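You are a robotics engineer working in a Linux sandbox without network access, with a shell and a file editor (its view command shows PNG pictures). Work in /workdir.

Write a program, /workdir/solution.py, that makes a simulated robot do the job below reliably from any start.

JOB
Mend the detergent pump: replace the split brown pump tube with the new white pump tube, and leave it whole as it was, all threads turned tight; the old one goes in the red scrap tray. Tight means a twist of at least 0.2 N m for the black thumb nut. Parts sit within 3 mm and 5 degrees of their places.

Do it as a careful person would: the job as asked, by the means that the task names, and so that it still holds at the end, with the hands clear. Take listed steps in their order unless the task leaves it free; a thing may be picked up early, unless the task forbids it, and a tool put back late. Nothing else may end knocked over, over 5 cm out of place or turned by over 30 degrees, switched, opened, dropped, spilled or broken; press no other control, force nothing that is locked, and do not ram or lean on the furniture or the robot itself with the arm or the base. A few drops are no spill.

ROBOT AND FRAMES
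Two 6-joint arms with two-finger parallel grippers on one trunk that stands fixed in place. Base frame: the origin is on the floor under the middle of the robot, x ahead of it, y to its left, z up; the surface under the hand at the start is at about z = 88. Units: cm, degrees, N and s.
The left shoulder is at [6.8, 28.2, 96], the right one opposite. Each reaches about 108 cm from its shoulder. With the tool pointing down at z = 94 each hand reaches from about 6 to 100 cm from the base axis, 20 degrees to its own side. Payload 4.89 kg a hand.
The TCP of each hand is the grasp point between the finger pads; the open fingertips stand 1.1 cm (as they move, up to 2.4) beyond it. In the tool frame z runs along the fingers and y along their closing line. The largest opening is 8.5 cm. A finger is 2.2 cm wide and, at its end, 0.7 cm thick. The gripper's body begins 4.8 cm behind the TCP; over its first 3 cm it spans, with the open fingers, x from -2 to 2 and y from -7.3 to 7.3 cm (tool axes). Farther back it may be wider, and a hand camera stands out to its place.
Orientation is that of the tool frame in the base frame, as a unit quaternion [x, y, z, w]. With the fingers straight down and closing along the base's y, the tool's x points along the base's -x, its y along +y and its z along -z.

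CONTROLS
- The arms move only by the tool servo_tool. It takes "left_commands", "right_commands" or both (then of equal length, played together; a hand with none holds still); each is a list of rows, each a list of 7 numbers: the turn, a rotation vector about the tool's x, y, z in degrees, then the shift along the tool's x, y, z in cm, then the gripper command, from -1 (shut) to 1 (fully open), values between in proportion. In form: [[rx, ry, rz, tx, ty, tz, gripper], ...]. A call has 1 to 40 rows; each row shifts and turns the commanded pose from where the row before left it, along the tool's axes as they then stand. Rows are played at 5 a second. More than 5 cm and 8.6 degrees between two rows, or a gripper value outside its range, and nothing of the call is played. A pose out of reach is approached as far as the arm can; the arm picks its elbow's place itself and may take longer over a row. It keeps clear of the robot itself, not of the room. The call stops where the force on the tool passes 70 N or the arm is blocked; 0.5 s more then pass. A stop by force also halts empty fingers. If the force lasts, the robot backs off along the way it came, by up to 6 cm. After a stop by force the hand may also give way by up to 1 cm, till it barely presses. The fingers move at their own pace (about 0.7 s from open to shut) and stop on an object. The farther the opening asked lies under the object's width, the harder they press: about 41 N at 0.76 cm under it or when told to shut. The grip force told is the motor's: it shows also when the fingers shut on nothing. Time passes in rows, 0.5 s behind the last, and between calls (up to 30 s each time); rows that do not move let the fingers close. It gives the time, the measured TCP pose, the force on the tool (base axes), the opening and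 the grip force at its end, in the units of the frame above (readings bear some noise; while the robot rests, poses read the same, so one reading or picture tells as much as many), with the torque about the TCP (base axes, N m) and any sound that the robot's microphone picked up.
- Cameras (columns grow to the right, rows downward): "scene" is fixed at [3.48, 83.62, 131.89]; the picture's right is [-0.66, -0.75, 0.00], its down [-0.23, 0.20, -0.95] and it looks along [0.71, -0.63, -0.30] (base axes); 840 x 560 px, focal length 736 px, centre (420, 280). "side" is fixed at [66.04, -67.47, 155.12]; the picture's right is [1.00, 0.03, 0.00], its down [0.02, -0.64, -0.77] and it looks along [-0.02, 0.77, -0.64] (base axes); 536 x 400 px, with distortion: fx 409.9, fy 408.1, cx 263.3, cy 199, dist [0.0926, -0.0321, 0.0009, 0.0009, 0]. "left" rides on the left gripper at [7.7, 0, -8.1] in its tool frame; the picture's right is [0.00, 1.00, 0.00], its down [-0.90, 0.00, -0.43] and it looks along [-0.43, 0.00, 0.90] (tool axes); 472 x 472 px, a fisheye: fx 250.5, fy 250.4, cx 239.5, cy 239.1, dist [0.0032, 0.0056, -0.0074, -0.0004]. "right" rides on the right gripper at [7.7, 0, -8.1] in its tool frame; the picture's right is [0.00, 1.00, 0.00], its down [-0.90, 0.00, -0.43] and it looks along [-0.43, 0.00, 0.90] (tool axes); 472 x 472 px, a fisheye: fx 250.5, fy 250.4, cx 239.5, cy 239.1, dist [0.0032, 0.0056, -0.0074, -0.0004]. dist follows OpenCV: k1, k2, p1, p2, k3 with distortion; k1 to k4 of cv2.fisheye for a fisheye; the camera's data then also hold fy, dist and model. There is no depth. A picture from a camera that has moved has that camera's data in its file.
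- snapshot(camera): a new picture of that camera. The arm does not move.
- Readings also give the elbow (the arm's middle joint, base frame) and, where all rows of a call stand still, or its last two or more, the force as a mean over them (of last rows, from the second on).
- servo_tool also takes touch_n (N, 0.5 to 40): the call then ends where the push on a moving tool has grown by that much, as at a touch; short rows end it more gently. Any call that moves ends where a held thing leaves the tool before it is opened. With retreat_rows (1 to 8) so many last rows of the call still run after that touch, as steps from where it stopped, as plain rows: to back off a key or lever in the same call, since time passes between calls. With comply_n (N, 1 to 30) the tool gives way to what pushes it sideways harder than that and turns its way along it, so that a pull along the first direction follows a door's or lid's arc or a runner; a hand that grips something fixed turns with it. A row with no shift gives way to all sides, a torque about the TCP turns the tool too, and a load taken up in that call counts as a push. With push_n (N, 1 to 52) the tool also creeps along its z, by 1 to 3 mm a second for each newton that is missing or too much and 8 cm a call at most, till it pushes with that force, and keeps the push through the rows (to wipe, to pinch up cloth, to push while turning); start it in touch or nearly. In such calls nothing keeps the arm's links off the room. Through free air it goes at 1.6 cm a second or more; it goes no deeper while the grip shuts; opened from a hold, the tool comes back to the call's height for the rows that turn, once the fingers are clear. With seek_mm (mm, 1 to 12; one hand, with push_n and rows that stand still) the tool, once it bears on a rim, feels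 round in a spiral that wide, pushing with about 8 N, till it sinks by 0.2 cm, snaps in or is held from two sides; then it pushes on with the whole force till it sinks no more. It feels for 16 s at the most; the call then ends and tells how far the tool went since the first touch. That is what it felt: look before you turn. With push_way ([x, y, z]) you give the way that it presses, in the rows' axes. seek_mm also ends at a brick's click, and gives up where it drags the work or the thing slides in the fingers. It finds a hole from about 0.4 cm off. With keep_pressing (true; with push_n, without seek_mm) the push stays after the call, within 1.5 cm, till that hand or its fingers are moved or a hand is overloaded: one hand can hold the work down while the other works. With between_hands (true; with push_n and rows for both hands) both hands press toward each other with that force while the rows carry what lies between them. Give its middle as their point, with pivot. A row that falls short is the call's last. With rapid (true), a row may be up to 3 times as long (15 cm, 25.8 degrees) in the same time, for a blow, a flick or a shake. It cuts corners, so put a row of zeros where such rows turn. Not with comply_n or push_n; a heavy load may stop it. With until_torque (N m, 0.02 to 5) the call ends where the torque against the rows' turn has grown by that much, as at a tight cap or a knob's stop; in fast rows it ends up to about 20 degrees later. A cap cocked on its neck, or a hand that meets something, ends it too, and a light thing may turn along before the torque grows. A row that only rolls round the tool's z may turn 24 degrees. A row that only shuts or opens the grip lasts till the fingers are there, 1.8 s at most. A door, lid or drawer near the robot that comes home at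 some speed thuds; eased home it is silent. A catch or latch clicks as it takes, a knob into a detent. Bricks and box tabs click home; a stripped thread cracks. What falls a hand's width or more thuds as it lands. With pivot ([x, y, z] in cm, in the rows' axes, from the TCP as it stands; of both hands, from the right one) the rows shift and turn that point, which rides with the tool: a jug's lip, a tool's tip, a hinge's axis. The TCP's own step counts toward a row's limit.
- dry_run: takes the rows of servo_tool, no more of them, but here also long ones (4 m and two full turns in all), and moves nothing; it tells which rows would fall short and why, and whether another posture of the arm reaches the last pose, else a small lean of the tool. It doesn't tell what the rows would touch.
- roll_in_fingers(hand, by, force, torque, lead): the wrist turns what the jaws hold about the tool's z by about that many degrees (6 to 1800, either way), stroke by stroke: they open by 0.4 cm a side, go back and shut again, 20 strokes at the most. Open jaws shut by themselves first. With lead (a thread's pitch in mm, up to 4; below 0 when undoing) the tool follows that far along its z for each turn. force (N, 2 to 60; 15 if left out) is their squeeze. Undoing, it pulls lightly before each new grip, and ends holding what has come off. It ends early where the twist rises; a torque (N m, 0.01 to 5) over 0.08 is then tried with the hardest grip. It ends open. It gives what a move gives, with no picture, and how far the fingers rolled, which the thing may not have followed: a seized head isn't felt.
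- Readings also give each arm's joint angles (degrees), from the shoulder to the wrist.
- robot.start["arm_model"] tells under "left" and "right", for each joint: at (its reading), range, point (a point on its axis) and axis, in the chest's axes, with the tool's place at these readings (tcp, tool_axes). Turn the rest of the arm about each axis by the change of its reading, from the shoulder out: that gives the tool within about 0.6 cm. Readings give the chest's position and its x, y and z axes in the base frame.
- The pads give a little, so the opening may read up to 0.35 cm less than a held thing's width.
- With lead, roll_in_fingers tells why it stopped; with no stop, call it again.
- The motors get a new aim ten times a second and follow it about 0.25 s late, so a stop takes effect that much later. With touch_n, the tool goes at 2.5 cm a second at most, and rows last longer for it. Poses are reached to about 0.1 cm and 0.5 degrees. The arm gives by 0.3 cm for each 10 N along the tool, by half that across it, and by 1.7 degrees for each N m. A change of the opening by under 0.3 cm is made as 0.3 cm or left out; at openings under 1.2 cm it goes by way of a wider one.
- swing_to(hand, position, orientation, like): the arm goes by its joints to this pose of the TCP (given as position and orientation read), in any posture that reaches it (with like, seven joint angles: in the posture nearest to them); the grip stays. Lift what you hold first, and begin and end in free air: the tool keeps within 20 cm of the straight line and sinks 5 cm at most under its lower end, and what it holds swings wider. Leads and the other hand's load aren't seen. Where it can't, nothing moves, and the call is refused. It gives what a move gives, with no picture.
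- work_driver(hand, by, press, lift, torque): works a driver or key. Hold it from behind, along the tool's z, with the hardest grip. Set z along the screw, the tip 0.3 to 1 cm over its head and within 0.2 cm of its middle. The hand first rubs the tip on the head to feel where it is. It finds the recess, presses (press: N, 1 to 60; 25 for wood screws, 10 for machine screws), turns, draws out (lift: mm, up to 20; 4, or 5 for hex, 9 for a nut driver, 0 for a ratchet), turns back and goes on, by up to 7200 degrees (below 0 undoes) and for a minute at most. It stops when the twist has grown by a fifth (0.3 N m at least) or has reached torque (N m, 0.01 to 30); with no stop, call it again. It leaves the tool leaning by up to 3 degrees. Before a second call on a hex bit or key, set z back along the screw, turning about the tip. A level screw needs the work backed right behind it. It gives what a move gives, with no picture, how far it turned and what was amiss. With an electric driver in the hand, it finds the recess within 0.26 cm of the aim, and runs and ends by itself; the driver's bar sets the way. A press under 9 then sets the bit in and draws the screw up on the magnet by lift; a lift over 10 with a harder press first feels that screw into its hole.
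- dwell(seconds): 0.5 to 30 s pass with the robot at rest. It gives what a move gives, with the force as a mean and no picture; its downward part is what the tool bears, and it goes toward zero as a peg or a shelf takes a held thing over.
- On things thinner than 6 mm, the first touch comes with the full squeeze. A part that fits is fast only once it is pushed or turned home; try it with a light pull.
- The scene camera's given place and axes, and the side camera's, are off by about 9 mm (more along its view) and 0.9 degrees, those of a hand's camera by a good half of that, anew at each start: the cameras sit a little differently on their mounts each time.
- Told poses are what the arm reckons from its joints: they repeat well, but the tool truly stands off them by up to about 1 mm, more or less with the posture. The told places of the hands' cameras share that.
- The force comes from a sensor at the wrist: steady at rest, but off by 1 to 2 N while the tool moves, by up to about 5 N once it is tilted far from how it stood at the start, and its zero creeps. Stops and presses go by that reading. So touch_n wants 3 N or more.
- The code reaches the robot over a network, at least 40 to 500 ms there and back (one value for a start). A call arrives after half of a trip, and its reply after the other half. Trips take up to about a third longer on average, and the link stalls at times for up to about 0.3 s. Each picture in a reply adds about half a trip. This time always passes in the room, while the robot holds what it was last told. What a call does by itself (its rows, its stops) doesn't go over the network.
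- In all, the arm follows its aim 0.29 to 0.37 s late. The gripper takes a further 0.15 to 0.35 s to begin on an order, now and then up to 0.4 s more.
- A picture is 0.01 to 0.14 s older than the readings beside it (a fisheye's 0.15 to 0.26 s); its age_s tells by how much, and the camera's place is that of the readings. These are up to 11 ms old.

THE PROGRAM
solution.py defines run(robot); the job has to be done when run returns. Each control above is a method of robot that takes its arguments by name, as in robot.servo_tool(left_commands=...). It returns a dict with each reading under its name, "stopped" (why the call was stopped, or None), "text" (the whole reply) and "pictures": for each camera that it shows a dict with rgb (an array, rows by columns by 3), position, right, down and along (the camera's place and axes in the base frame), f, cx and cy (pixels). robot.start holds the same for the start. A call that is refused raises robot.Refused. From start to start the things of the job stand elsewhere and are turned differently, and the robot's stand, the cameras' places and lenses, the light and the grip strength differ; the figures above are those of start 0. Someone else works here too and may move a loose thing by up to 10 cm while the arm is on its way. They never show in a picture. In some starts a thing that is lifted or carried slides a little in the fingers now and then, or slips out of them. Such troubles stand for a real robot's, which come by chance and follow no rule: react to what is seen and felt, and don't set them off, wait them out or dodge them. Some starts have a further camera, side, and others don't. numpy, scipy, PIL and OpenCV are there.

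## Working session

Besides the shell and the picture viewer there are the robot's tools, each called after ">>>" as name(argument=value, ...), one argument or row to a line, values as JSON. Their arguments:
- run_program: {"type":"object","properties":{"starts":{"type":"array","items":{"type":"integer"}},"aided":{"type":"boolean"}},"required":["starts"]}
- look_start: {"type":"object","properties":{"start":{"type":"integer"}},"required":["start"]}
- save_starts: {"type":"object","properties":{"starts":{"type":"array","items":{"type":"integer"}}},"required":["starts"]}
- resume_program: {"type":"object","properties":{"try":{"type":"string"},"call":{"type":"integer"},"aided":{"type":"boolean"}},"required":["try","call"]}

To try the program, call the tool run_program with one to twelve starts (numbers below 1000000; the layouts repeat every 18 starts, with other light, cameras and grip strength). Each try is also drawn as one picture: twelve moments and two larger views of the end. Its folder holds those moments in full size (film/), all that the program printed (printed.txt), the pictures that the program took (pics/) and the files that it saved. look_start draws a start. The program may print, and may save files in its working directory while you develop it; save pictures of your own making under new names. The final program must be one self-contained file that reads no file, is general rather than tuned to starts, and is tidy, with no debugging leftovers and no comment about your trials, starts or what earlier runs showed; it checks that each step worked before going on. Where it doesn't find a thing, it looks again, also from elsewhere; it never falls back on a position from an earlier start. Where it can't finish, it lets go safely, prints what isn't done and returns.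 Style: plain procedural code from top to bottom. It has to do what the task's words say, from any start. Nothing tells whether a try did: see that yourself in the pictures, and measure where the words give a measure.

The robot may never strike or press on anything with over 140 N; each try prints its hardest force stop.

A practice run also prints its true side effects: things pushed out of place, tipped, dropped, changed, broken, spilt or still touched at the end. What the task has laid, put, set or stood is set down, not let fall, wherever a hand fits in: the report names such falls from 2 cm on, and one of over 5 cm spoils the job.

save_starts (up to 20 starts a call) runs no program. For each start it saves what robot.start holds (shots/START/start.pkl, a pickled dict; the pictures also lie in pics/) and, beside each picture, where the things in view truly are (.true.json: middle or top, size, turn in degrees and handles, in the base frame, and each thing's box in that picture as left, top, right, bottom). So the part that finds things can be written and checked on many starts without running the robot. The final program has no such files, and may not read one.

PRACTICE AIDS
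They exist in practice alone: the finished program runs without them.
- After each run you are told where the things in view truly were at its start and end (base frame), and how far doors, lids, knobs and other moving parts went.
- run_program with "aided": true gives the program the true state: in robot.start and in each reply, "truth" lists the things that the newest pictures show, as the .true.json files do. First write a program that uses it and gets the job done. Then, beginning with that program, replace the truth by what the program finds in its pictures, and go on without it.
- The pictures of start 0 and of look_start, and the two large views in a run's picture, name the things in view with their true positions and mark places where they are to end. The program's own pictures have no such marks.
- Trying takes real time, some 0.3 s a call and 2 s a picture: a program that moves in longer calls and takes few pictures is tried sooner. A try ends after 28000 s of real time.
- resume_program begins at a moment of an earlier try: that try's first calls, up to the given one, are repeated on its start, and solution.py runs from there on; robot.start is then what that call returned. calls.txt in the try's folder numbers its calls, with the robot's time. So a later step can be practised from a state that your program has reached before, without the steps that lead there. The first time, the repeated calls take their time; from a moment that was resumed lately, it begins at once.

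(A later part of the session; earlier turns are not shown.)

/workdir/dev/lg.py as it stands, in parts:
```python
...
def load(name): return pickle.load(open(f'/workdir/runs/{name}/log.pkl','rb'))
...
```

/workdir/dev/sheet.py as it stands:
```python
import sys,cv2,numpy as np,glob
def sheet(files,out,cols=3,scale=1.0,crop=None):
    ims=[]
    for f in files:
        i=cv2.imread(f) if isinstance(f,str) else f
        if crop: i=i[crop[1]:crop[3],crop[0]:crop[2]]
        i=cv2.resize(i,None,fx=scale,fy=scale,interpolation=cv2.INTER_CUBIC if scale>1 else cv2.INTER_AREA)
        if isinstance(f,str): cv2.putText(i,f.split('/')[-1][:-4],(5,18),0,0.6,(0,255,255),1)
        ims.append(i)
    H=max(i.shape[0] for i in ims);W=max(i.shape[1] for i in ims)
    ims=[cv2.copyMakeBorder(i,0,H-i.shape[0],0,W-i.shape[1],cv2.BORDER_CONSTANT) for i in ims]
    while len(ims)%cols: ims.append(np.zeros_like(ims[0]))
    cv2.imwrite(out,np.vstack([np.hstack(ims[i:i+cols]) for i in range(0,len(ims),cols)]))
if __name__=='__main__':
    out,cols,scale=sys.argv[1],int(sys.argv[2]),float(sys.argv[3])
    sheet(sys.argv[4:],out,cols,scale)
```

>>> run_program(
  starts=[0,5],
  aided=true,
)

```text
start 0: the program ran to its end; ended at 744 s after 387 calls; force stops 0; side effects: none; picture: runs/017_start0/film.png
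truly, at the start (base frame, cm): detergent pump middle [68.1, 15.8, 92.5], turned -89.0 degrees; new white pump tube middle [64.7, 39.8, 90.5], turned 101.0 degrees; pump rotor middle [70.3, 15.8, 94.8], turned -89.0 degrees; clear pump cover middle [70.3, 15.8, 96.3], turned -89.0 degrees; black thumb nut middle [70.2, 21.0, 96.3], turned -89.0 degrees; black thumb nut middle [70.4, 10.6, 96.3], turned -89.0 degrees; split brown pump tube middle [69.0, 15.8, 94.9], turned -89.0 degrees; red scrap tray top [72.9, -19.1, 88.4], turned -120.0 degrees; red scrap tray middle [72.9, -19.1, 89.4], turned -120.0 degrees; spoon drawer middle [49.6, -10.0, 73.7], slid to 0.0 (shut 0.0, open 36.8); spares board middle [71.7, 35.9, 88.4], turned -119.0 degrees
truly, at the end (base frame, cm): detergent pump middle [68.0, 15.9, 92.5], turned -89.0 degrees; new white pump tube middle [68.9, 15.9, 94.9], turned -89.0 degrees; pump rotor middle [70.2, 15.9, 94.8], turned -89.0 degrees; clear pump cover middle [49.1, 29.5, 89.1], turned 1.0 degrees; black thumb nut middle [51.0, 8.5, 88.7], turned 160.0 degrees; black thumb nut middle [49.5, 16.0, 88.7], turned -167.0 degrees; split brown pump tube middle [72.9, -18.4, 90.1], turned 8.0 degrees; red scrap tray top [72.9, -19.1, 88.4], turned -120.0 degrees; fork drawer middle [49.6, 39.3, 73.7], slid to 0.0 (shut 0.0, open 36.8); hardness meter middle [64.7, -52.3, 88.9], turned -93.0 degrees; hardness meter power button middle [64.3, -60.4, 90.2], slid to -0.0 (shut 0.0, open 0.4); test kit drawer middle [49.5, -59.2, 73.8], slid to 0.0 (shut 0.0, open 36.8); spares board middle [71.7, 35.9, 88.4], turned -119.0 degrees; probe thermometer middle [72.7, -52.3, 88.9], turned -86.0 degrees
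truly, parts that move: spoon drawer slides from 0 (shut) to 368 (open) mm: 0 at the start, 0 to 0 on the way, 0 at the end; fork drawer slides from 0 (shut) to 368 (open) mm: 0 at the start, 0 to 0 on the way, 0 at the end; hardness meter power button slides from 0 (shut) to 4 (open) mm: -0 at the start, -0 to -0 on the way, -0 at the end; probe thermometer power button slides from 0 (shut) to 4 (open) mm: -0 at the start, -0 to -0 on the way, -0 at the end; test kit drawer slides from 0 (shut) to 368 (open) mm: 0 at the start, 0 to 0 on the way, 0 at the end
Stopped because the pump can't be seen steadily.
Not done: put on the cover, put on the first nut, put on the second nut.

start 5: the program ran to its end; ended at 460 s after 234 calls; force stops 0; side effects: none; picture: runs/017_start5/film.png
truly, at the start (base frame, cm): detergent pump middle [60.2, 10.5, 92.5], turned -70.0 degrees; new white pump tube middle [62.1, 35.6, 90.5], turned 138.0 degrees; pump rotor middle [62.2, 11.2, 94.8], turned -70.0 degrees; clear pump cover middle [62.2, 11.2, 96.3], turned -70.0 degrees; black thumb nut middle [60.4, 16.1, 96.3], turned -70.0 degrees; black thumb nut middle [64.0, 6.4, 96.3], turned -70.0 degrees; split brown pump tube middle [61.0, 10.8, 94.9], turned -70.0 degrees; red scrap tray top [60.0, -22.5, 88.4], turned -112.0 degrees; red scrap tray middle [60.0, -22.5, 89.4], turned -112.0 degrees; spares board middle [64.8, 41.1, 88.4], turned -88.0 degrees
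truly, at the end (base frame, cm): detergent pump middle [60.2, 10.5, 92.5], turned -70.0 degrees; new white pump tube middle [62.1, 35.6, 90.5], turned 138.0 degrees; pump rotor middle [44.3, -0.4, 88.9], turned 52.0 degrees; clear pump cover middle [40.1, 22.4, 89.1], turned -10.0 degrees; black thumb nut middle [42.9, 2.9, 88.7], turned 171.0 degrees; black thumb nut middle [41.5, 10.4, 88.7], turned 177.0 degrees; split brown pump tube middle [61.0, 10.8, 94.9], turned -70.0 degrees; red scrap tray top [60.0, -22.5, 88.4], turned -112.0 degrees; hardness meter middle [59.7, -52.3, 88.9], turned -93.0 degrees; spares board middle [64.8, 41.1, 88.4], turned -88.0 degrees; hardness meter power button middle [59.3, -60.4, 90.2], slid to -0.0 (shut 0.0, open 0.4); fork drawer middle [44.6, 39.3, 73.7], slid to 0.0 (shut 0.0, open 36.8); red scrap tray middle [60.0, -22.5, 89.4], turned -112.0 degrees; test kit drawer middle [44.5, -59.2, 73.8], slid to 0.0 (shut 0.0, open 36.8); probe thermometer middle [67.7, -52.3, 88.9], turned -86.0 degrees; probe thermometer power button middle [68.2, -60.4, 90.2], slid to -0.0 (shut 0.0, open 0.4)
truly, parts that move: fork drawer slides from 0 (shut) to 368 (open) mm: 0 at the start, 0 to 0 on the way, 0 at the end; hardness meter power button slides from 0 (shut) to 4 (open) mm: -0 at the start, -0 to -0 on the way, -0 at the end; probe thermometer power button slides from 0 (shut) to 4 (open) mm: -0 at the start, -0 to -0 on the way, -0 at the end; spoon drawer slides from 0 (shut) to 368 (open) mm: 0 at the start, 0 to 0 on the way, 0 at the end; test kit drawer slides from 0 (shut) to 368 (open) mm: 0 at the start, 0 to 0 on the way, 0 at the end
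Stopped because the rotor can't be found.
Not done: take off the rotor, take off the old tube, put the old tube in the tray, put on the new tube, put on the rotor, put on the cover, put on the first nut, put on the second nut.
```

```bash
cd /workdir; ls runs/017_start0 | head -8; cut -c1-210 runs/017_start0/dev.txt | sed 's/; the commanded pose is now the measured one//' | head -330
```

```text
calls.txt
dev.txt
film
film.png
look000.pkl
look001.pkl
look002.pkl
look003.pkl
#0 t0 mend
#0 t0 survey
   look 0 at [ 46.76  -7.6  114.38] w-26
   look 1 at [ 62.04 -37.99 108.02] w0
      see pump NONE | 2nd m0.18 c0.57 [ 71. -57.] 5.4s
      see new tube NONE | 2nd m0.32 c0.99 [ 67. -47.] 3.4s
      see tray [ 73.47 -17.97  86.91] y60 m0.94 s0.85 c1.00 ERR [ 0.54  1.1  -1.09] yaw -179.8 tilt 1.8/0 | 2nd m0.79 c1.00 [ 72. -19.] 1.1s
   look 2 at [ 62.08 -14.1  107.94] w-0
      see pump NONE | 2nd m0.41 c0.33 [69. 14.] 5.2s
      see new tube NONE | 2nd m0.29 c1.00 [65.  4.] 3.3s
      see tray [ 73.21 -18.59  87.23] y60 m0.93 s0.89 c0.97 ERR [ 0.32  0.5  -0.77] yaw -179.5 tilt 0.2/0 | 2nd m0.60 c0.99 [ 72. -18.] 1.1s
   look 3 at [ 35.98  40.95 107.96] w-24
   look 4 at [ 62.03  38.18 108.03] w0
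      see pump [70.75 16.38 87.3 ] y-89 m0.75 s1.00 c1.00 ERR [ 0.49  0.51 -0.68] yaw -0.3 tilt 0.8/0 | 2nd m0.58 c1.00 [71. 16.] 5.6s
      see new tube [63.86 40.2  88.56] y99 m0.86 s1.00 c1.00 ERR [ 0.43  0.62 -0.21] yaw -1.6 tilt 0.5/0 | 2nd m0.47 c1.00 [63. 40.] 4.0s
      see tray NONE | 2nd m0.77 c0.00 [69. 17.] 1.2s
   look 5 at [ 62.07  14.16 108.08] w0
      see pump [71.06 16.1  87.57] y-89 m0.81 s0.92 c0.88 ERR [ 0.81  0.27 -0.41] yaw -0.4 tilt 0.6/0 | 2nd m0.42 c0.88 [70. 15.] 5.3s
      see new tube [64.35 40.07 88.64] y100 m0.70 s1.00 c1.00 ERR [ 0.91  0.46 -0.12] yaw -1.2 tilt 1.1/0 | 2nd m0.60 c1.00 [66. 42.] 3.3s
      see tray [ 71.43 -12.29  90.63] y150 m0.62 s0.48 c1.00 ERR [-1.47  6.81  2.63] yaw -89.6 tilt 0.3/0 | 2nd m0.80 c0.00 [71. 16.] 1.1s
#18 t53 calibrate pump
   look 6 at [ 61.98  22.59 101.23] w-5
      see pump [71.09 16.16 87.73] y-89 m0.77 s0.80 c1.00 ERR [ 0.77  0.27 -0.28] yaw -0.1 tilt 0.8/0 | 2nd m0.45 c0.92 [72. 16.] 4.8s
   look 7 at [ 60.16  12.83 101.21] w5
      see pump [71.1  16.15 87.85] y-89 m0.78 s0.82 c1.00 ERR [ 0.79  0.27 -0.15] yaw -0.2 tilt 0.6/0 | 2nd m0.36 c1.00 [73. 16.] 4.8s
   look 8 at [ 68.93  16.2  101.22] w-120
      see pump [70.1 14.9 87.7] y-89 m0.88 s0.95 c0.47 ERR [-0.2  -0.86 -0.31] yaw -0.1 tilt 0.9/0 | 2nd m0.21 c0.51 [70. 26.] 4.8s
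   look 9 at [ 67.94  14.84 101.24] w0
      see pump [71.04 16.15 87.69] y-89 m0.79 s0.93 c0.62 ERR [ 0.74  0.28 -0.31] yaw -0.3 tilt 0.6/0 | 2nd m0.21 c0.81 [73. 15.] 4.4s
   look 10 at [ 68.85  16.15 101.18] w120
      see pump [69.51 16.37 87.69] y-89 m0.82 s0.95 c1.00 ERR [-0.74  0.55 -0.29] yaw -0.3 tilt 0.7/0 | 2nd m0.32 c0.62 [71. 16.] 5.1s
   mount [-0.29 -0.51 -0.61] [ 0.02 -0.49 -0.53] rms 0.034
#33 t101 pick first nut
   look 11 at [ 69.66  11.27 101.23] w-0
      see pump [70.25 15.83 88.01] y-89 m0.81 s0.98 c0.50 ERR [-0.04 -0.01  0.02] yaw -0.0 tilt 0.1/0 | 2nd m0.27 c0.43 [70. 11.] 1.2s
      #40 t118 servo {'touch_n': 6} p[70.35, 10.64, 98.31] F[-0.3, 0.6, 0.2] T[-0.1, -0.05, 0.01] op4.20 
   grasped op 2.61
#41 t120 unscrew first nut
      #70 t188 servo {'touch_n': 3.5} p[70.38, 10.62, 99.85] F[-0.3, 0.4, -0.9] T[-0.05, -0.04, -0.01] op2.61 
#71 t190 park first nut
   look 12 at [ 49.52  16.07 101.4 ] w0 HOLD [-0.02  0.02  0.34] [ 0.18 -0.34  0.  ] m0.78 ERR [-0.05 -0.01  0.06] yaw 0.0 tilt 0.5/0
      #76 t201 servo {'touch_n': 6} p[49.41, 16.01, 92.28] F[-0.3, 0.3, 0.4] T[-0.04, -0.05, 0.02] op2.61 
      #77 t204 servo {'touch_n': 3.5} p[49.45, 16.01, 91.03] F[0.3, 0.4, 0.3] T[-0.06, 0.03, 0.03] op2.61 stopped in row 12 (left hand): the force on the tool changed by as much as was asked; the commanded pose
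   lower gap 0.04
   look 13 at [ 49.4   16.06 101.2 ] w-0
      see first nut [49.46 16.04 88.  ] y-0 m0.98 s1.00 c1.00 ERR [-0.04  0.04  0.05] yaw 0.0 tilt 0.0/0 | 2nd m0.33 c0.95 [49. 15.] 0.2s
   -> park True
#83 t212 pick second nut
   look 14 at [ 70.13  21.14 101.05] w0
      see pump [70.21 15.82 87.97] y-89 m0.80 s0.95 c1.00 ERR [-0.08 -0.02 -0.03] yaw -0.0 tilt 0.1/0  1.3s
      #90 t222 servo {'touch_n': 6} p[70.07, 21.07, 98.22] F[0.8, 0.5, 0.8] T[-0.06, 0.11, 0.02] op4.20 
   grasped op 2.67
#91 t223 unscrew second nut
      #120 t291 servo {'touch_n': 3.5} p[70.15, 21.08, 99.76] F[-0.2, 0.5, -0.5] T[-0.08, -0.02, 0.01] op2.67 
#121 t292 park second nut
   look 15 at [ 50.97   8.55 101.52] w-0 HOLD [-0.  0.  0.] [ 0.  0. -0.] m0.65 ERR [-0.03  0.04  0.32] yaw 0.0 tilt 0.2/0
      #126 t304 servo {'touch_n': 6} p[51.03, 8.49, 92.03] F[0.1, 0.3, 0.4] T[-0.04, 0.01, 0.03] op2.67 
      #127 t307 servo {'touch_n': 3.5} p[51.0, 8.49, 90.91] F[0.6, 0.7, 0.7] T[-0.12, 0.07, 0.03] op2.67 stopped in row 10 (left hand): the force on the tool changed by as much as was asked; the commanded pose 
   lower gap 0.26
   look 16 at [ 50.98   8.47 101.21] w0
      see second nut [50.97  8.51 87.99] y-23 m0.98 s1.00 c1.00 ERR [-0.03  0.01  0.04] yaw 0.0 tilt 0.0/0 | 2nd m0.40 c0.00 [49. 16.] 0.1s
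   -> park True
#133 t314 pick cover
   look 17 at [ 70.23  15.77 101.19] w-78
      see pump [70.19 15.93 87.99] y-89 m0.81 s0.98 c0.67 ERR [-0.08 -0.03  0.  ] yaw 0.5 tilt 0.3/0 | 2nd m0.16 c0.57 [71. 18.] 1.1s
      #140 t324 servo {'touch_n': 6} p[70.21, 15.89, 98.06] F[0.5, 0.3, 1.0] T[-0.03, 0.08, 0.04] op4.80 
   grasped op 3.21
#143 t329 park cover
   look 18 at [ 49.01  29.42 101.79] w0 HOLD [ 0.03  0.04 -0.05] [ 0.   -0.29 -0.07] m0.78 ERR [-0.02  0.06 -0.01] yaw 0.1 tilt 0.3/0
      #148 t339 servo {'touch_n': 6} p[48.97, 29.47, 92.15] F[0.1, 0.4, -0.7] T[-0.06, 0.01, 0.03] op3.21 
      #149 t342 servo {'touch_n': 3.5} p[48.94, 29.42, 90.95] F[-0.6, 0.9, 1.3] T[-0.09, -0.14, 0.03] op3.21 stopped in row 11 (left hand): the force on the tool changed by as much as was asked; the commanded p
   lower gap 0.05
   look 19 at [ 48.92  29.43 101.13] w0
      see cover [48.93 29.44 88.  ] y1 m0.79 s1.00 c1.00 ERR [-0.07  0.04  0.  ] yaw -0.1 tilt 0.0/0 | 2nd m0.19 c1.00 [38. 19.] 0.2s
   -> park True
#155 t349 pick rotor
   look 20 at [ 70.3   15.94 101.15] w-77
      see pump [70.22 15.89 88.04] y-89 m0.91 s0.98 c0.67 ERR [-0.06 -0.07  0.05] yaw 0.4 tilt 0.2/0 | 2nd m0.25 c1.00 [66. 15.] 1.0s
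      #162 t361 servo {'touch_n': 6} p[70.29, 15.96, 96.92] F[-0.3, 0.1, 0.4] T[0.0, -0.04, 0.03] op3.57 
   grasped op 1.89
#165 t366 park rotor
   look 21 at [ 55.56   1.55 102.45] w-0 HOLD [-0.04  0.03  0.03] [ 0.33 -0.46  0.39] m0.74 ERR [-0.09  0.04  0.02] yaw 0.2 tilt 0.7/0
      #170 t375 servo {'touch_n': 6} p[55.47, 1.57, 92.92] F[0.1, 0.4, 0.9] T[-0.06, 0.0, 0.04] op1.89 
      #171 t378 servo {'touch_n': 3.5} p[55.43, 1.6, 91.75] F[-0.1, 0.4, 1.3] T[-0.05, -0.05, 0.04] op1.89 stopped in row 10 (left hand): the force on the tool changed by as much as was asked; the commanded pos
   lower gap 0.02
   look 22 at [ 55.45   1.56 101.2 ] w-0
      see rotor [55.49  1.58 88.02] y152 m0.92 s1.00 c1.00 ERR [-0.11 -0.02  0.02] yaw -179.8 tilt 0.0/0 | 2nd m0.40 c0.83 [55.  2.] 0.2s
   -> park True
#177 t385 pick old tube
   look 23 at [ 64.78  15.79 101.24] w-76
      see pump [70.24 15.92 88.04] y-89 m0.92 s0.94 c0.62 ERR [-0.06 -0.05  0.05] yaw 0.4 tilt 0.1/0 | 2nd m0.42 c0.75 [72. 16.] 0.8s
      #184 t395 servo {'touch_n': 6} p[64.73, 15.85, 97.1] F[0.2, 0.5, 0.6] T[-0.06, 0.03, 0.03] op2.79 
   grasped op 1.23
#187 t400 park old tube
   look 24 at [ 39.     7.35 102.67] w4 HOLD [-0.03  0.01 -0.1 ] [0.52 0.26 0.2 ] m0.94 ERR [-0.02  0.01  0.11] yaw -0.2 tilt 0.4/0
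      #192 t409 servo {'touch_n': 6} p[39.0, 7.36, 92.91] F[-0.5, 0.5, 0.6] T[-0.08, -0.08, 0.04] op1.23 
      #193 t411 servo {'touch_n': 3.5} p[38.96, 7.41, 91.96] F[-0.6, 0.0, 1.6] T[0.01, -0.05, 0.03] op1.23 stopped in row 9 (left hand): the force on the tool changed by as much as was asked; the commanded pose
   lower gap 0.23
   look 25 at [ 38.97   7.4  101.19] w4
      see old tube [41.4  12.32 88.06] y-26 m0.93 s1.00 c1.00 ERR [-0.05  0.05  0.09] yaw -0.1 tilt 0.7/0 | 2nd m0.34 c0.76 [40. 10.] 0.3s
   -> park True
#200 t421 calibrate old tube
   look 26 at [ 31.34   8.52 101.19] w-5
      see old tube [41.23 12.76 87.65] y-26 m0.87 s1.00 c1.00 ERR [-0.23  0.49 -0.32] yaw 0.4 tilt 0.1/0 | 2nd m0.53 c0.84 [40. 12.] 1.8s
   look 27 at [ 38.22   1.85 101.15] w5
      see old tube [41.19 12.81 87.62] y-26 m0.93 s1.00 c0.67 ERR [-0.27  0.53 -0.36] yaw 0.2 tilt 0.3/0 | 2nd m0.48 c0.40 [41. 12.] 1.9s
   look 28 at [ 40.29  11.04 101.17] w-120
      see old tube [41.95 12.47 87.81] y-26 m0.88 s1.00 c1.00 ERR [ 0.5   0.21 -0.16] yaw -0.3 tilt 0.8/0  2.0s
   look 29 at [ 41.01  10.7  101.18] w0
      see old tube [41.11 12.69 87.71] y-26 m0.87 s1.00 c1.00 ERR [-0.36  0.43 -0.27] yaw 0.4 tilt 0.6/0 | 2nd m0.43 c0.47 [40. 11.] 2.0s
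   look 30 at [ 40.15  10.87 101.16] w120
      see old tube [41.31 11.83 87.81] y-25 m0.86 s1.00 c1.00 ERR [-0.17 -0.43 -0.17] yaw 0.7 tilt 0.9/0 | 2nd m0.37 c0.76 [42. 11.] 2.2s
   mount [-0.57 -0.09 -0.26] [-0.51  0.17 -0.04] rms 0.104
#215 t452 pick old tube
   look 31 at [ 38.91   6.88 101.19] w-69
      see old tube [41.4  12.25 88.03] y-26 m0.87 s1.00 c1.00 ERR [-0.06 -0.01  0.06] yaw 0.4 tilt 0.3/0 | 2nd m0.53 c0.47 [41. 11.] 0.4s
      #222 t469 servo {'touch_n': 6} p[39.03, 7.35, 91.83] F[-0.3, 0.4, 0.2] T[-0.05, -0.04, 0.01] op2.88 
   grasped op 1.23
#224 t473 scrap old tube
   look 32 at [ 73.98 -21.46 102.64] w3 HOLD [ 0.08 -0.04 -0.07] [-0.21 -0.12 -0.4 ] m0.93 ERR [-0.16  0.03  0.08] yaw 0.1 tilt 0.2/0
      see tray [ 72.96 -19.16  88.06] y61 m0.81 s0.87 c0.92 ERR [ 0.06 -0.06  0.06] yaw -179.4 tilt 0.1/0 | 2nd m0.40 c0.92 [ 73. -21.] 0.3s
   look 33 at [ 73.53 -22.58 102.46] w3 HOLD [ 0.09 -0.04 -0.1 ] [-0.05 -0.01 -0.34] m0.91 ERR [-0.18  0.01  0.12] yaw 0.5 tilt 0.2/0
      see tray [ 72.96 -19.16  88.04] y61 m0.89 s0.88 c0.75 ERR [ 0.05 -0.06  0.04] yaw -179.3 tilt 0.1/0 | 2nd m0.55 c0.92 [ 72. -21.] 0.3s
      #232 t485 servo {'touch_n': 6} p[73.56, -22.59, 93.43] F[-0.2, 0.2, -0.9] T[-0.03, -0.03, 0.02] op1.23 
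      #233 t488 servo {'touch_n': 3.5} p[73.52, -22.54, 92.25] F[-0.6, -0.2, 0.9] T[0.06, -0.1, 0.01] op1.23 stopped in row 10 (right hand): the force on the tool changed by as much as was asked; the commanded 
   lower gap 0.08
   look 34 at [ 73.56 -22.68 101.2 ] w3
      see old tube [ 72.8  -17.11  88.42] y8 m0.69 s1.00 c1.00 ERR [ 0.08 -0.05 -0.  ] yaw 0.2 tilt 1.8/0 | 2nd m0.51 c0.32 [ 72. -17.] 0.3s
   -> scrap True
#240 t498 pick new tube
   look 35 at [ 69.28  41.19 101.19] w88
      see new tube [63.29 39.52 88.8 ] y100 m0.90 s1.00 c1.00 ERR [-0.13 -0.06  0.03] yaw -0.7 tilt 0.3/0 | 2nd m0.42 c1.00 [65. 40.] 0.3s
      #247 t510 servo {'touch_n': 6} p[68.7, 40.53, 92.72] F[0.1, 1.0, 0.0] T[-0.13, 0.02, 0.04] op2.85 
   grasped op 1.23
#249 t514 mount new tube
   look 36 at [ 64.72  15.78 102.71] w-77 HOLD [0.06 0.01 0.03] [-0.52  0.49 -0.12] m0.96 ERR [ 0.03 -0.04  0.09] yaw 0.4 tilt 1.0/1
      see pump [70.21 15.91 88.02] y-89 m0.89 s0.83 c0.57 ERR [-0.08 -0.05  0.03] yaw 0.4 tilt 0.1/0 | 2nd m0.32 c0.62 [66. 16.] 0.6s
      #254 t524 servo {'touch_n': 6} p[64.7, 15.74, 99.72] F[0.0, 0.2, 0.2] T[-0.02, 0.0, 0.03] op1.23 
      #255 t526 servo {'touch_n': 3.5} p[64.65, 15.68, 98.51] F[-0.1, 1.0, -0.3] T[-0.13, -0.01, 0.03] op1.23 
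      #256 t528 servo {'touch_n': 3.5} p[64.78, 15.71, 98.5] F[-0.1, 0.6, -0.1] T[-0.07, -0.02, 0.03] op1.23 
      #257 t530 servo {'touch_n': 3.5} p[64.75, 15.73, 97.1] F[-0.2, -0.3, 0.6] T[0.05, -0.05, 0.03] op1.23 stopped in row 12 (left hand): the force on the tool changed by as much as was asked; the commanded po
   lower gap 0.03
   look 37 at [ 64.72  15.78 101.14] w-77
      see pump [70.24 15.92 88.01] y-89 m0.92 s0.93 c0.62 ERR [-0.05 -0.04  0.01] yaw 0.4 tilt 0.1/0 | 2nd m0.44 c0.78 [72. 16.] 0.8s
   look 38 at [ 64.72  15.78 101.14] w-77
   -> sits True m0.91 off [ 0.01  0.01 -0.  ] [ 0.27  0.14 -0.11]  ERR [-0.05 -0.02  0.03] yaw 0.4 tilt 0.1/0
   -> mount True
#266 t540 pick rotor
   look 39 at [ 55.52   1.57 101.24] w-1
      see rotor [55.51  1.61 88.01] y152 m0.93 s1.00 c1.00 ERR [-0.09  0.01  0.01] yaw -179.7 tilt 0.0/0 | 2nd m0.40 c0.83 [55.  2.] 0.2s
      #273 t552 servo {'touch_n': 6} p[55.44, 1.61, 91.62] F[-0.3, 0.3, 0.5] T[-0.03, -0.03, 0.04] op3.48 
   grasped op 1.89
#275 t555 mount rotor
   look 40 at [ 70.19  15.95 102.41] w-78 HOLD [-0.01  0.06 -0.1 ] [-1.42 -0.24 -0.81] m0.83 ERR [0.06 0.04 0.01] yaw 1.3 tilt 1.4/0
      see pump [70.23 15.92 88.  ] y-89 m0.92 s0.79 c0.50 ERR [-0.05 -0.04  0.01] yaw 0.4 tilt 0.2/0 | 2nd m0.19 c0.66 [69. 13.] 1.0s
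      #280 t562 servo {'touch_n': 6} p[70.22, 15.94, 99.75] F[0.2, 0.4, -0.6] T[-0.06, 0.04, 0.03] op1.89 
      #281 t564 servo {'touch_n': 3.5} p[70.25, 15.94, 99.16] F[0.1, 0.7, -0.1] T[-0.1, -0.1, 0.02] op1.89 stopped in row 6 (left hand): the force on the tool changed by as much as was asked; the commanded pose
   lower gap 2.38
      #283 t586 servo {'push_n': 7, 'seek_mm': 5} p[70.29, 15.9, 96.83] F[-3.6, 7.0, 8.8] T[-0.04, -0.05, 0.02] op1.89 the left tool went since the first touch: [0.03, -0.02, 0.0]
   look 41 at [ 70.35  15.82 100.93] w-77
      see pump [70.19 15.94 88.03] y-89 m0.88 s0.98 c0.67 ERR [-0.   -0.01  0.03] yaw 0.3 tilt 0.1/0 | 2nd m0.37 c0.88 [66. 16.] 1.0s
   look 42 at [ 70.35  15.82 100.93] w-77
   -> sits True m0.86 off [ 0.06 -0.02 -0.03] [ 0.1  -0.58 -0.33]  ERR [0.   0.04 0.03] yaw 0.3 tilt 0.1/0
   -> mount True
#292 t596 pick cover
   look 43 at [ 49.02  29.32 100.91] w-0
      see cover [48.92 29.43 88.04] y1 m0.79 s1.00 c1.00 ERR [-0.08  0.03  0.04] yaw -0.1 tilt 0.0/0 | 2nd m0.19 c1.00 [38. 19.] 0.2s
      #299 t609 servo {'touch_n': 6} p[48.97, 29.37, 90.85] F[0.2, 0.6, 0.2] T[-0.07, 0.02, 0.04] op4.80 
   grasped op 3.21
#301 t613 mount cover
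   look 44 at [ 70.19  15.86 101.7 ] w-77 HOLD [ 0.06  0.03 -0.07] [ 0.03 -0.58  0.19] m0.81 ERR [ 0.01  0.02 -0.08] yaw 0.3 tilt 0.7/0
      see pump NONE  1.0s
#304 t617 find pump
   look 45 at [ 65.05  15.85 107.94] w-0 HOLD [ 0.06  0.02 -0.1 ] [-0.21 -0.32  0.1 ] m0.74 ERR [-0.1  -0.02 -0.01] yaw -0.2 tilt 0.5/0
      see pump NONE | 2nd m0.70 c0.06 [70. 16.] 1.1s
   look 46 at [ 56.    15.92 107.95] w0 HOLD [ 0.05 -0.02 -0.1 ] [-0.88 -0.3   0.29] m0.77 ERR [-0.04  0.01 -0.  ] yaw -0.1 tilt 1.1/0
      see pump NONE | 2nd m0.51 c0.00 [70. 16.] 1.1s
   look 47 at [ 64.98  26.88 107.94] w-0 HOLD [ 0.02 -0.01  0.03] [ 0.76 -1.04  0.21] m0.75 ERR [-0.03 -0.03 -0.14] yaw -0.3 tilt 1.5/0
      see pump [70.2  15.83 87.95] y-89 m0.70 s0.96 c0.54 ERR [-0.   -0.11 -0.05] yaw -0.0 tilt 0.0/0 | 2nd m0.29 c0.52 [71. 16.] 1.1s
   look 48 at [ 70.16  15.76 101.78] w-78 HOLD [ 0.06  0.03 -0.08] [ 0.18 -0.51  0.2 ] m0.77 ERR [0.01 0.04 0.01] yaw -0.0 tilt 0.5/1
      see pump NONE  1.0s
#316 t635 find pump
   look 49 at [ 65.06  15.77 107.97] w-0 HOLD [ 0.06  0.03 -0.1 ] [-0.16 -0.29  0.08] m0.75 ERR [-0.09  0.02  0.02] yaw -0.2 tilt 0.4/0
      see pump NONE | 2nd m0.70 c0.00 [70. 16.] 1.2s
   look 50 at [ 56.02  15.77 107.98] w0 HOLD [ 0.05 -0.02 -0.1 ] [-0.76 -0.35  0.29] m0.79 ERR [-0.03 -0.03  0.03] yaw -0.0 tilt 0.9/0
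      see pump NONE | 2nd m0.50 c0.00 [70. 16.] 1.1s
   look 51 at [ 64.98  26.76 107.95] w0 HOLD [ 0.04 -0.01  0.  ] [ 1.04 -0.92  0.51] m0.80 ERR [-0.05 -0.05 -0.1 ] yaw -0.3 tilt 1.4/0
      see pump [70.17 15.87 87.97] y-89 m0.69 s0.95 c0.50 ERR [-0.03 -0.07 -0.03] yaw 0.1 tilt 0.0/0 | 2nd m0.27 c0.50 [71. 16.] 1.2s
   look 52 at [ 70.17  15.8  101.74] w-77 HOLD [ 0.06  0.03 -0.07] [ 0.07 -0.62  0.2 ] m0.81 ERR [ 0.02 -0.02 -0.04] yaw 0.4 tilt 0.8/1
      see pump NONE  1.1s
#328 t653 find pump
   look 53 at [ 64.97  15.77 107.96] w-0 HOLD [ 0.06  0.03 -0.1 ] [-0.07 -0.37  0.02] m0.75 ERR [-0.09  0.01  0.01] yaw -0.2 tilt 0.2/0
      see pump NONE | 2nd m0.70 c0.00 [70. 16.] 1.2s
   look 54 at [ 55.92  15.79 107.96] w0 HOLD [0.03 0.03 0.01] [0.76 1.44 0.55] m0.74 ERR [-0.01  0.02 -0.1 ] yaw -0.4 tilt 1.6/0
      see pump NONE | 2nd m0.48 c0.00 [70. 16.] 1.1s
   look 55 at [ 64.89  26.79 107.97] w0 HOLD [0.03 0.01 0.01] [ 1.24 -1.01  0.51] m0.79 ERR [-0.03 -0.01 -0.09] yaw -0.3 tilt 1.6/0
      see pump [70.15 15.87 88.  ] y-89 m0.72 s0.96 c0.50 ERR [-0.05 -0.07  0.  ] yaw 0.2 tilt 0.0/0 | 2nd m0.30 c0.50 [71. 16.] 1.2s
   look 56 at [ 70.15  15.77 101.68] w-77 HOLD [ 0.06  0.03 -0.08] [ 0.17 -0.57  0.17] m0.81 ERR [ 0.01 -0.03 -0.09] yaw -0.6 tilt 1.1/2
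      see pump NONE  1.1s
#340 t672 find pump
   look 57 at [ 64.97  15.78 107.95] w-0 HOLD [ 0.07  0.02 -0.1 ] [-0.21 -0.31  0.16] m0.73 ERR [-0.1   0.02  0.  ] yaw -0.4 tilt 0.3/0
      see pump NONE | 2nd m0.69 c0.00 [70. 16.] 1.1s
   look 58 at [ 55.9   15.83 107.96] w-0 HOLD [ 0.04  0.01 -0.09] [-0.23 -0.44  0.31] m0.78 ERR [-0.03 -0.05 -0.  ] yaw -0.4 tilt 0.6/0
      see pump NONE | 2nd m0.50 c0.00 [70. 16.] 1.2s
   look 59 at [ 64.95  26.8  107.97] w0 HOLD [0.04 0.   0.  ] [ 1.26 -0.98  0.61] m0.75 ERR [-0.08 -0.01 -0.08] yaw -0.3 tilt 1.7/0
      see pump [70.17 15.84 87.99] y-89 m0.70 s0.96 c0.50 ERR [-0.03 -0.1  -0.  ] yaw 0.1 tilt 0.0/0 | 2nd m0.28 c0.50 [71. 16.] 1.2s
   look 60 at [ 70.14  15.77 101.75] w-77 HOLD [ 0.06  0.03 -0.07] [ 0.13 -0.59  0.19] m0.81 ERR [ 0.    0.05 -0.03] yaw 0.3 tilt 1.0/1
      see pump NONE  1.1s
#352 t690 find pump
   look 61 at [ 64.94  15.84 107.99] w-0 HOLD [ 0.07  0.02 -0.11] [-0.25 -0.35  0.05] m0.72 ERR [-0.12 -0.01  0.05] yaw -0.1 tilt 0.6/0
      see pump NONE | 2nd m0.70 c0.00 [70. 16.] 1.1s
   look 62 at [ 55.98  15.79 107.99] w0 HOLD [ 0.04 -0.01 -0.09] [-0.52 -0.31  0.35] m0.77 ERR [-0.05 -0.    0.03] yaw -0.4 tilt 0.8/0
      see pump NONE | 2nd m0.47 c0.00 [70. 16.] 1.2s
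   look 63 at [ 64.96  26.78 107.97] w0 HOLD [0.03 0.01 0.01] [ 1.26 -1.    0.45] m0.77 ERR [-0.06 -0.02 -0.09] yaw -0.3 tilt 1.7/0
      see pump [70.18 15.86 88.01] y-89 m0.70 s0.95 c0.50 ERR [-0.01 -0.08  0.01] yaw 0.1 tilt 0.1/0 | 2nd m0.29 c0.50 [71. 16.] 1.1s
   look 64 at [ 70.12  15.82 101.73] w-77 HOLD [ 0.06  0.03 -0.08] [ 0.04 -0.62  0.18] m0.82 ERR [-0.02  0.   -0.04] yaw -0.4 tilt 1.3/2
      see pump NONE  1.0s
#364 t709 find pump
   look 65 at [ 65.03  15.84 107.99] w-0 HOLD [ 0.06  0.04 -0.11] [-0.03 -0.34  0.08] m0.72 ERR [-0.03 -0.   -0.05] yaw -0.3 tilt 0.2/0
      see pump NONE | 2nd m0.72 c0.02 [70. 16.] 1.1s
   look 66 at [ 55.97  15.83 107.98] w0 HOLD [ 0.04  0.06 -0.13] [ 0.7  -0.24  0.27] m0.76 ERR [-0.05 -0.    0.06] yaw -0.3 tilt 0.6/0
      see pump NONE | 2nd m0.49 c0.00 [70. 16.] 1.2s
   look 67 at [ 64.97  26.83 107.93] w-0 HOLD [0.03 0.01 0.01] [ 1.23 -0.95  0.41] m0.80 ERR [-0.05 -0.06 -0.13] yaw -0.5 tilt 1.4/0
      see pump [70.21 15.84 87.96] y-89 m0.71 s0.96 c0.52 ERR [ 0.01 -0.1  -0.04] yaw 0.0 tilt 0.0/0 | 2nd m0.28 c0.53 [71. 16.] 1.2s
   !! mount Trouble("the pump can't be seen steadily") tool [ 64.97  26.83 107.93] op 3.21
   !! mend Trouble("the pump can't be seen steadily") tool [ 64.97  26.83 107.93] op 3.21
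#373 t721 let_go
#373 t721 park cover
   look 68 at [ 49.06  29.42 101.7 ] w-0 HOLD [ 0.06  0.04 -0.1 ] [ 0.15 -0.49  0.09] m0.77 ERR [-0.02 -0.01 -0.05] yaw -0.1 tilt 0.9/1
      #378 t731 servo {'touch_n': 6} p[49.06, 29.44, 92.14] F[0.4, 0.2, -0.4] T[0.0, 0.06, 0.04] op3.21 
      #379 t734 servo {'touch_n': 3.5} p[49.06, 29.44, 90.86] F[-0.5, 0.0, 0.1] T[-0.03, -0.06, 0.05] op3.21 stopped in row 12 (left hand): the force on the tool changed by as much as was asked; the commanded p
   lower gap 0.01
   look 69 at [ 49.    29.43 101.22] w-0
      see cover [48.99 29.47 88.01] y1 m0.86 s1.00 c1.00 ERR [-0.11 -0.03  0.01] yaw -0.1 tilt 0.0/0 | 2nd m0.18 c1.00 [38. 18.] 0.3s
   -> park True
real 1415 s, 387 calls
```

```bash
cd /workdir; cat > dev/log.sh <<'E'
#!/bin/bash
# log.sh RUN [from-pattern] : condensed dev log
f=/workdir/runs/$1/dev.txt
sed 's/; the commanded pose is now the measured one//; s/ (\(left\|right\) hand): the force on the tool changed.*/ TOUCH/; s/stopped in row/row/; s/ T\[[^]]*\]//; s/  */ /g; s/\[ /[/g; s/ \]/]/g' $f | awk -v p="${2:-.}" '$0~p{on=1} on' | grep -v "touch_n': [0-9.]*} .* op[0-9.]* *$" | cut -c1-${3:-200}
E
chmod +x dev/log.sh; dev/log.sh 017_start5 "mount \[" | head -75 | grep -v "see.*m0.[789].*ERR \[-\?0.0" 
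cat > dev/lk.py <<'E'
import sys,pickle,cv2,numpy as np,glob
sys.path.insert(0,'/workdir/dev')
from sheet import sheet
def lk(run,i): return pickle.load(open(f'/workdir/runs/{run}/look{i:03d}.pkl','rb'))
if __name__=='__main__':
    cols,scale=int(sys.argv[1]),float(sys.argv[2]); ims=[]
    for a in sys.argv[3:]:
        name,idx=a.split(':')
        for i in [int(v) for v in idx.split(',')]:
            e=lk(name,i)
            im=cv2.resize(e['pic']['rgb'][:,:,::-1],None,fx=scale,fy=scale,interpolation=cv2.INTER_AREA if scale<1 else cv2.INTER_CUBIC)
            cv2.putText(im,f"{name[9:]}:{i} {e['tag']}",(5,18),0,0.6,(0,0,255),2); ims.append(im)
    sheet(ims,'/workdir/pics/a.png',cols,1.0)
E
python dev/lk.py 3 1 017_start0:44,34,12 017_start5:21,22,23
```

```text
awk: warning: escape sequence `\[' treated as plain `['
awk: cmd. line:1: (FILENAME=- FNR=1) fatal: invalid regexp: unbalanced [: /mount [/
```

View /workdir/pics/a.png

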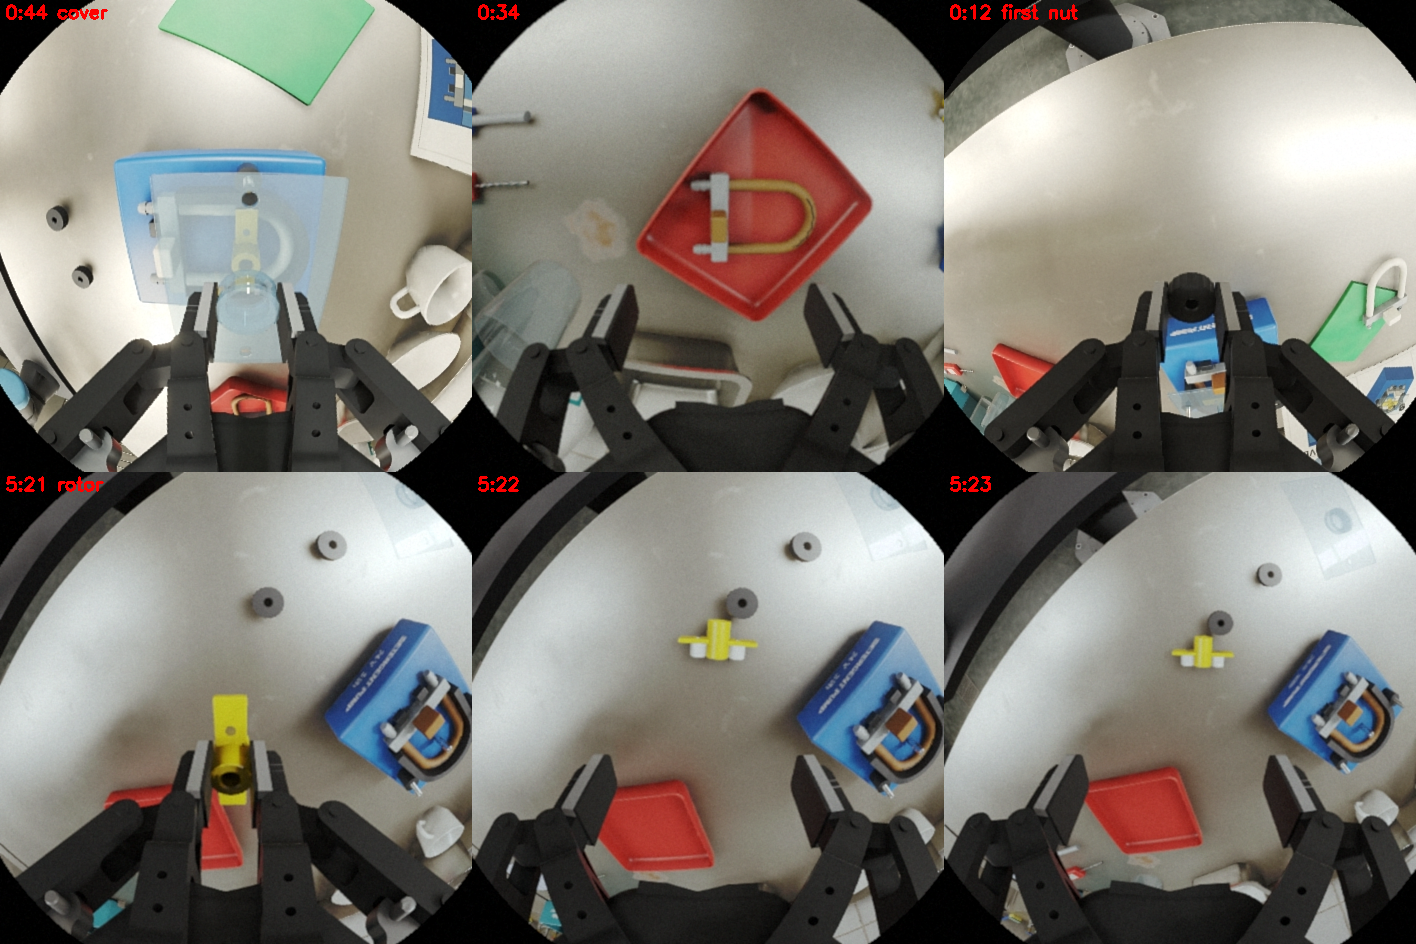

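```bash
cd /workdir; dev/log.sh 017_start5 "rms" | head -62; grep -n "" runs/017_start5/calls.txt | sed -n 166,182p
```

```text
 mount [0.41 0.21 0.38] [-0.12 0.17 -0.01] rms 0.040
#33 t103 pick first nut
 look 11 at [64.53 6.15 101.22] w0
 see pump [62.21 11.29 87.99] y-70 m0.84 s1.00 c0.88 ERR [-0.06 0.03 -0.01] yaw 0.3 tilt 0.1/0 | 2nd m0.36 c0.50 [63. 10.] 1.3s
 grasped op 2.69
#41 t122 unscrew first nut
#71 t196 park first nut
 look 12 at [41.52 10.59 101.51] w-0 HOLD [-0.01 0.02 0.35] [-0.09 -1.08 -0.] m0.74 ERR [0.06 0.1 -0.04] yaw 0.0 tilt 1.3/0
 #77 t210 servo {'touch_n': 3.5} p[41.53, 10.47, 90.97] F[0.1, 0.1, 1.2] op2.50 row 12 TOUCH
 lower gap -0.03
 look 13 at [41.46 10.42 101.18] w0
 see first nut [41.47 10.45 87.99] y-0 m0.96 s1.00 c1.00 ERR [-0.03 0.05 0.04] yaw 0.0 tilt 0.0/0 | 2nd m0.31 c1.00 [55. 0.] 0.1s
 -> park True
#83 t218 pick second nut
 look 14 at [60.33 16.16 101.31] w-0
 see pump [62.16 11.25 88.02] y-70 m0.85 s0.93 c1.00 ERR [-0.1 -0. 0.03] yaw 0.3 tilt 0.2/0 | 2nd m0.49 c0.87 [62. 12.] 1.2s
 grasped op 2.62
#91 t230 unscrew second nut
#121 t303 park second nut
 look 15 at [42.92 3.02 101.53] w0 HOLD [-0. 0.02 0.37] [-0.31 0.68 0.] m0.82 ERR [0.03 0.04 -0.04] yaw 0.0 tilt 0.6/0
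 #127 t318 servo {'touch_n': 3.5} p[42.86, 2.93, 91.0] F[-0.1, 0.5, 1.3] op2.53 row 13 TOUCH
 lower gap -0.02
 look 16 at [42.83 2.98 101.19] w0
 see second nut [42.85 2.95 87.99] y-32 m0.95 s1.00 c1.00 ERR [-0.05 0.05 0.04] yaw 0.0 tilt 0.0/0 | 2nd m0.36 c0.75 [41. 10.] 0.1s
 -> park True
#133 t325 pick cover
 look 17 at [62.16 11.28 101.21] w-53
 see pump [62.2 11.29 88.] y-70 m0.78 s0.97 c0.83 ERR [-0.05 0.04 0.01] yaw 0.2 tilt 0.2/0 | 2nd m0.30 c0.14 [62. 12.] 1.1s
 grasped op 3.20
#143 t340 park cover
 look 18 at [40.04 22.52 101.68] w-0 HOLD [-0.02 0.01 0.16] [0.22 1.22 0.06] m0.69 ERR [-0.05 0.03 -0.23] yaw -0.2 tilt 1.2/0
 #149 t352 servo {'touch_n': 3.5} p[40.02, 22.5, 90.95] F[-0.2, 0.1, 0.6] op3.20 row 12 TOUCH
 lower gap -0.13
 look 19 at [39.9 22.51 101.21] w-0
 see cover [40.03 22.48 88.01] y170 m0.59 s1.00 c1.00 ERR [-0.07 0.08 0.01] yaw 179.9 tilt 0.1/0 | 2nd m0.34 c1.00 [41. 11.] 0.2s
 -> park True
#155 t360 pick rotor
 look 20 at [62.12 11.34 101.24] w-53
 see pump [62.18 11.29 88.02] y-70 m0.86 s0.98 c0.83 ERR [-0.08 0.04 0.03] yaw 0.3 tilt 0.2/0 | 2nd m0.36 c0.88 [59. 10.] 1.0s
 grasped op 1.89
#165 t376 park rotor
 look 21 at [47.04 -3.49 102.49] w0 HOLD [-0.05 0.04 0.09] [0.21 -0.66 -0.46] m0.85 ERR [0.01 0.11 0.] yaw 0.1 tilt 0.7/0
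 #169 t380 servo {} p[46.95, -3.54, 102.5] F[-0.1, 0.7, -0.5] op0.00 heard: thud; row 1 (left hand): the held thing left the tool
 !! park Slipped() tool [46.95 -3.54 102.5] op 0.0
#171 t383 pick rotor
 look 22 at [46.97 -3.53 102.4] w1
 see rotor NONE | 2nd m0.42 c0.17 [45. -1.] 0.2s
#175 t387 find rotor
 look 23 at [44.02 -3.54 107.96] w-0
 see rotor NONE | 2nd m0.41 c0.67 [43. 0.] 0.3s
 look 24 at [35.04 -3.48 108.01] w0
 see rotor NONE | 2nd m0.35 c0.67 [43. 0.] 0.2s
 look 25 at [44.01 7.5 107.99] w-0
 see rotor NONE | 2nd m0.32 c0.67 [44. 1.] 0.3s
 look 26 at [44.04 -14.53 107.92] w0
 see rotor NONE | 2nd m0.39 c0.50 [44. -3.] 0.3s
 look 27 at [61.96 14.03 107.96] w0
 see rotor [56.93 9.6 88.] y108 m0.63 s1.00 c0.33 ERR [12.63 10. 0.7] yaw 56.1 tilt 0.0/90 | 2nd m0.58 c0.45 [57. 9.] 0.3s
 look 28 at [56.91 9.61 101.15] w-52
 see rotor NONE | 2nd m0.55 c0.65 [58. 7.] 0.2s
#193 t406 find rotor
 look 29 at [53.97 9.61 107.94] w-0
166:166 377.6 s servo_tool
167:167 378.7 s dwell
168:168 378.8 s snapshot
169:169 379.9 s servo_tool
170:170 381.0 s dwell
171:171 382.6 s servo_tool
172:172 384.5 s servo_tool
173:173 385.5 s servo_tool
174:174 386.6 s dwell
175:175 386.6 s snapshot
176:176 388.0 s servo_tool
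177:177 389.1 s dwell
178:178 389.1 s snapshot
179:179 390.8 s servo_tool
180:180 391.9 s dwell
181:181 391.9 s snapshot
182:182 393.8 s servo_tool
```

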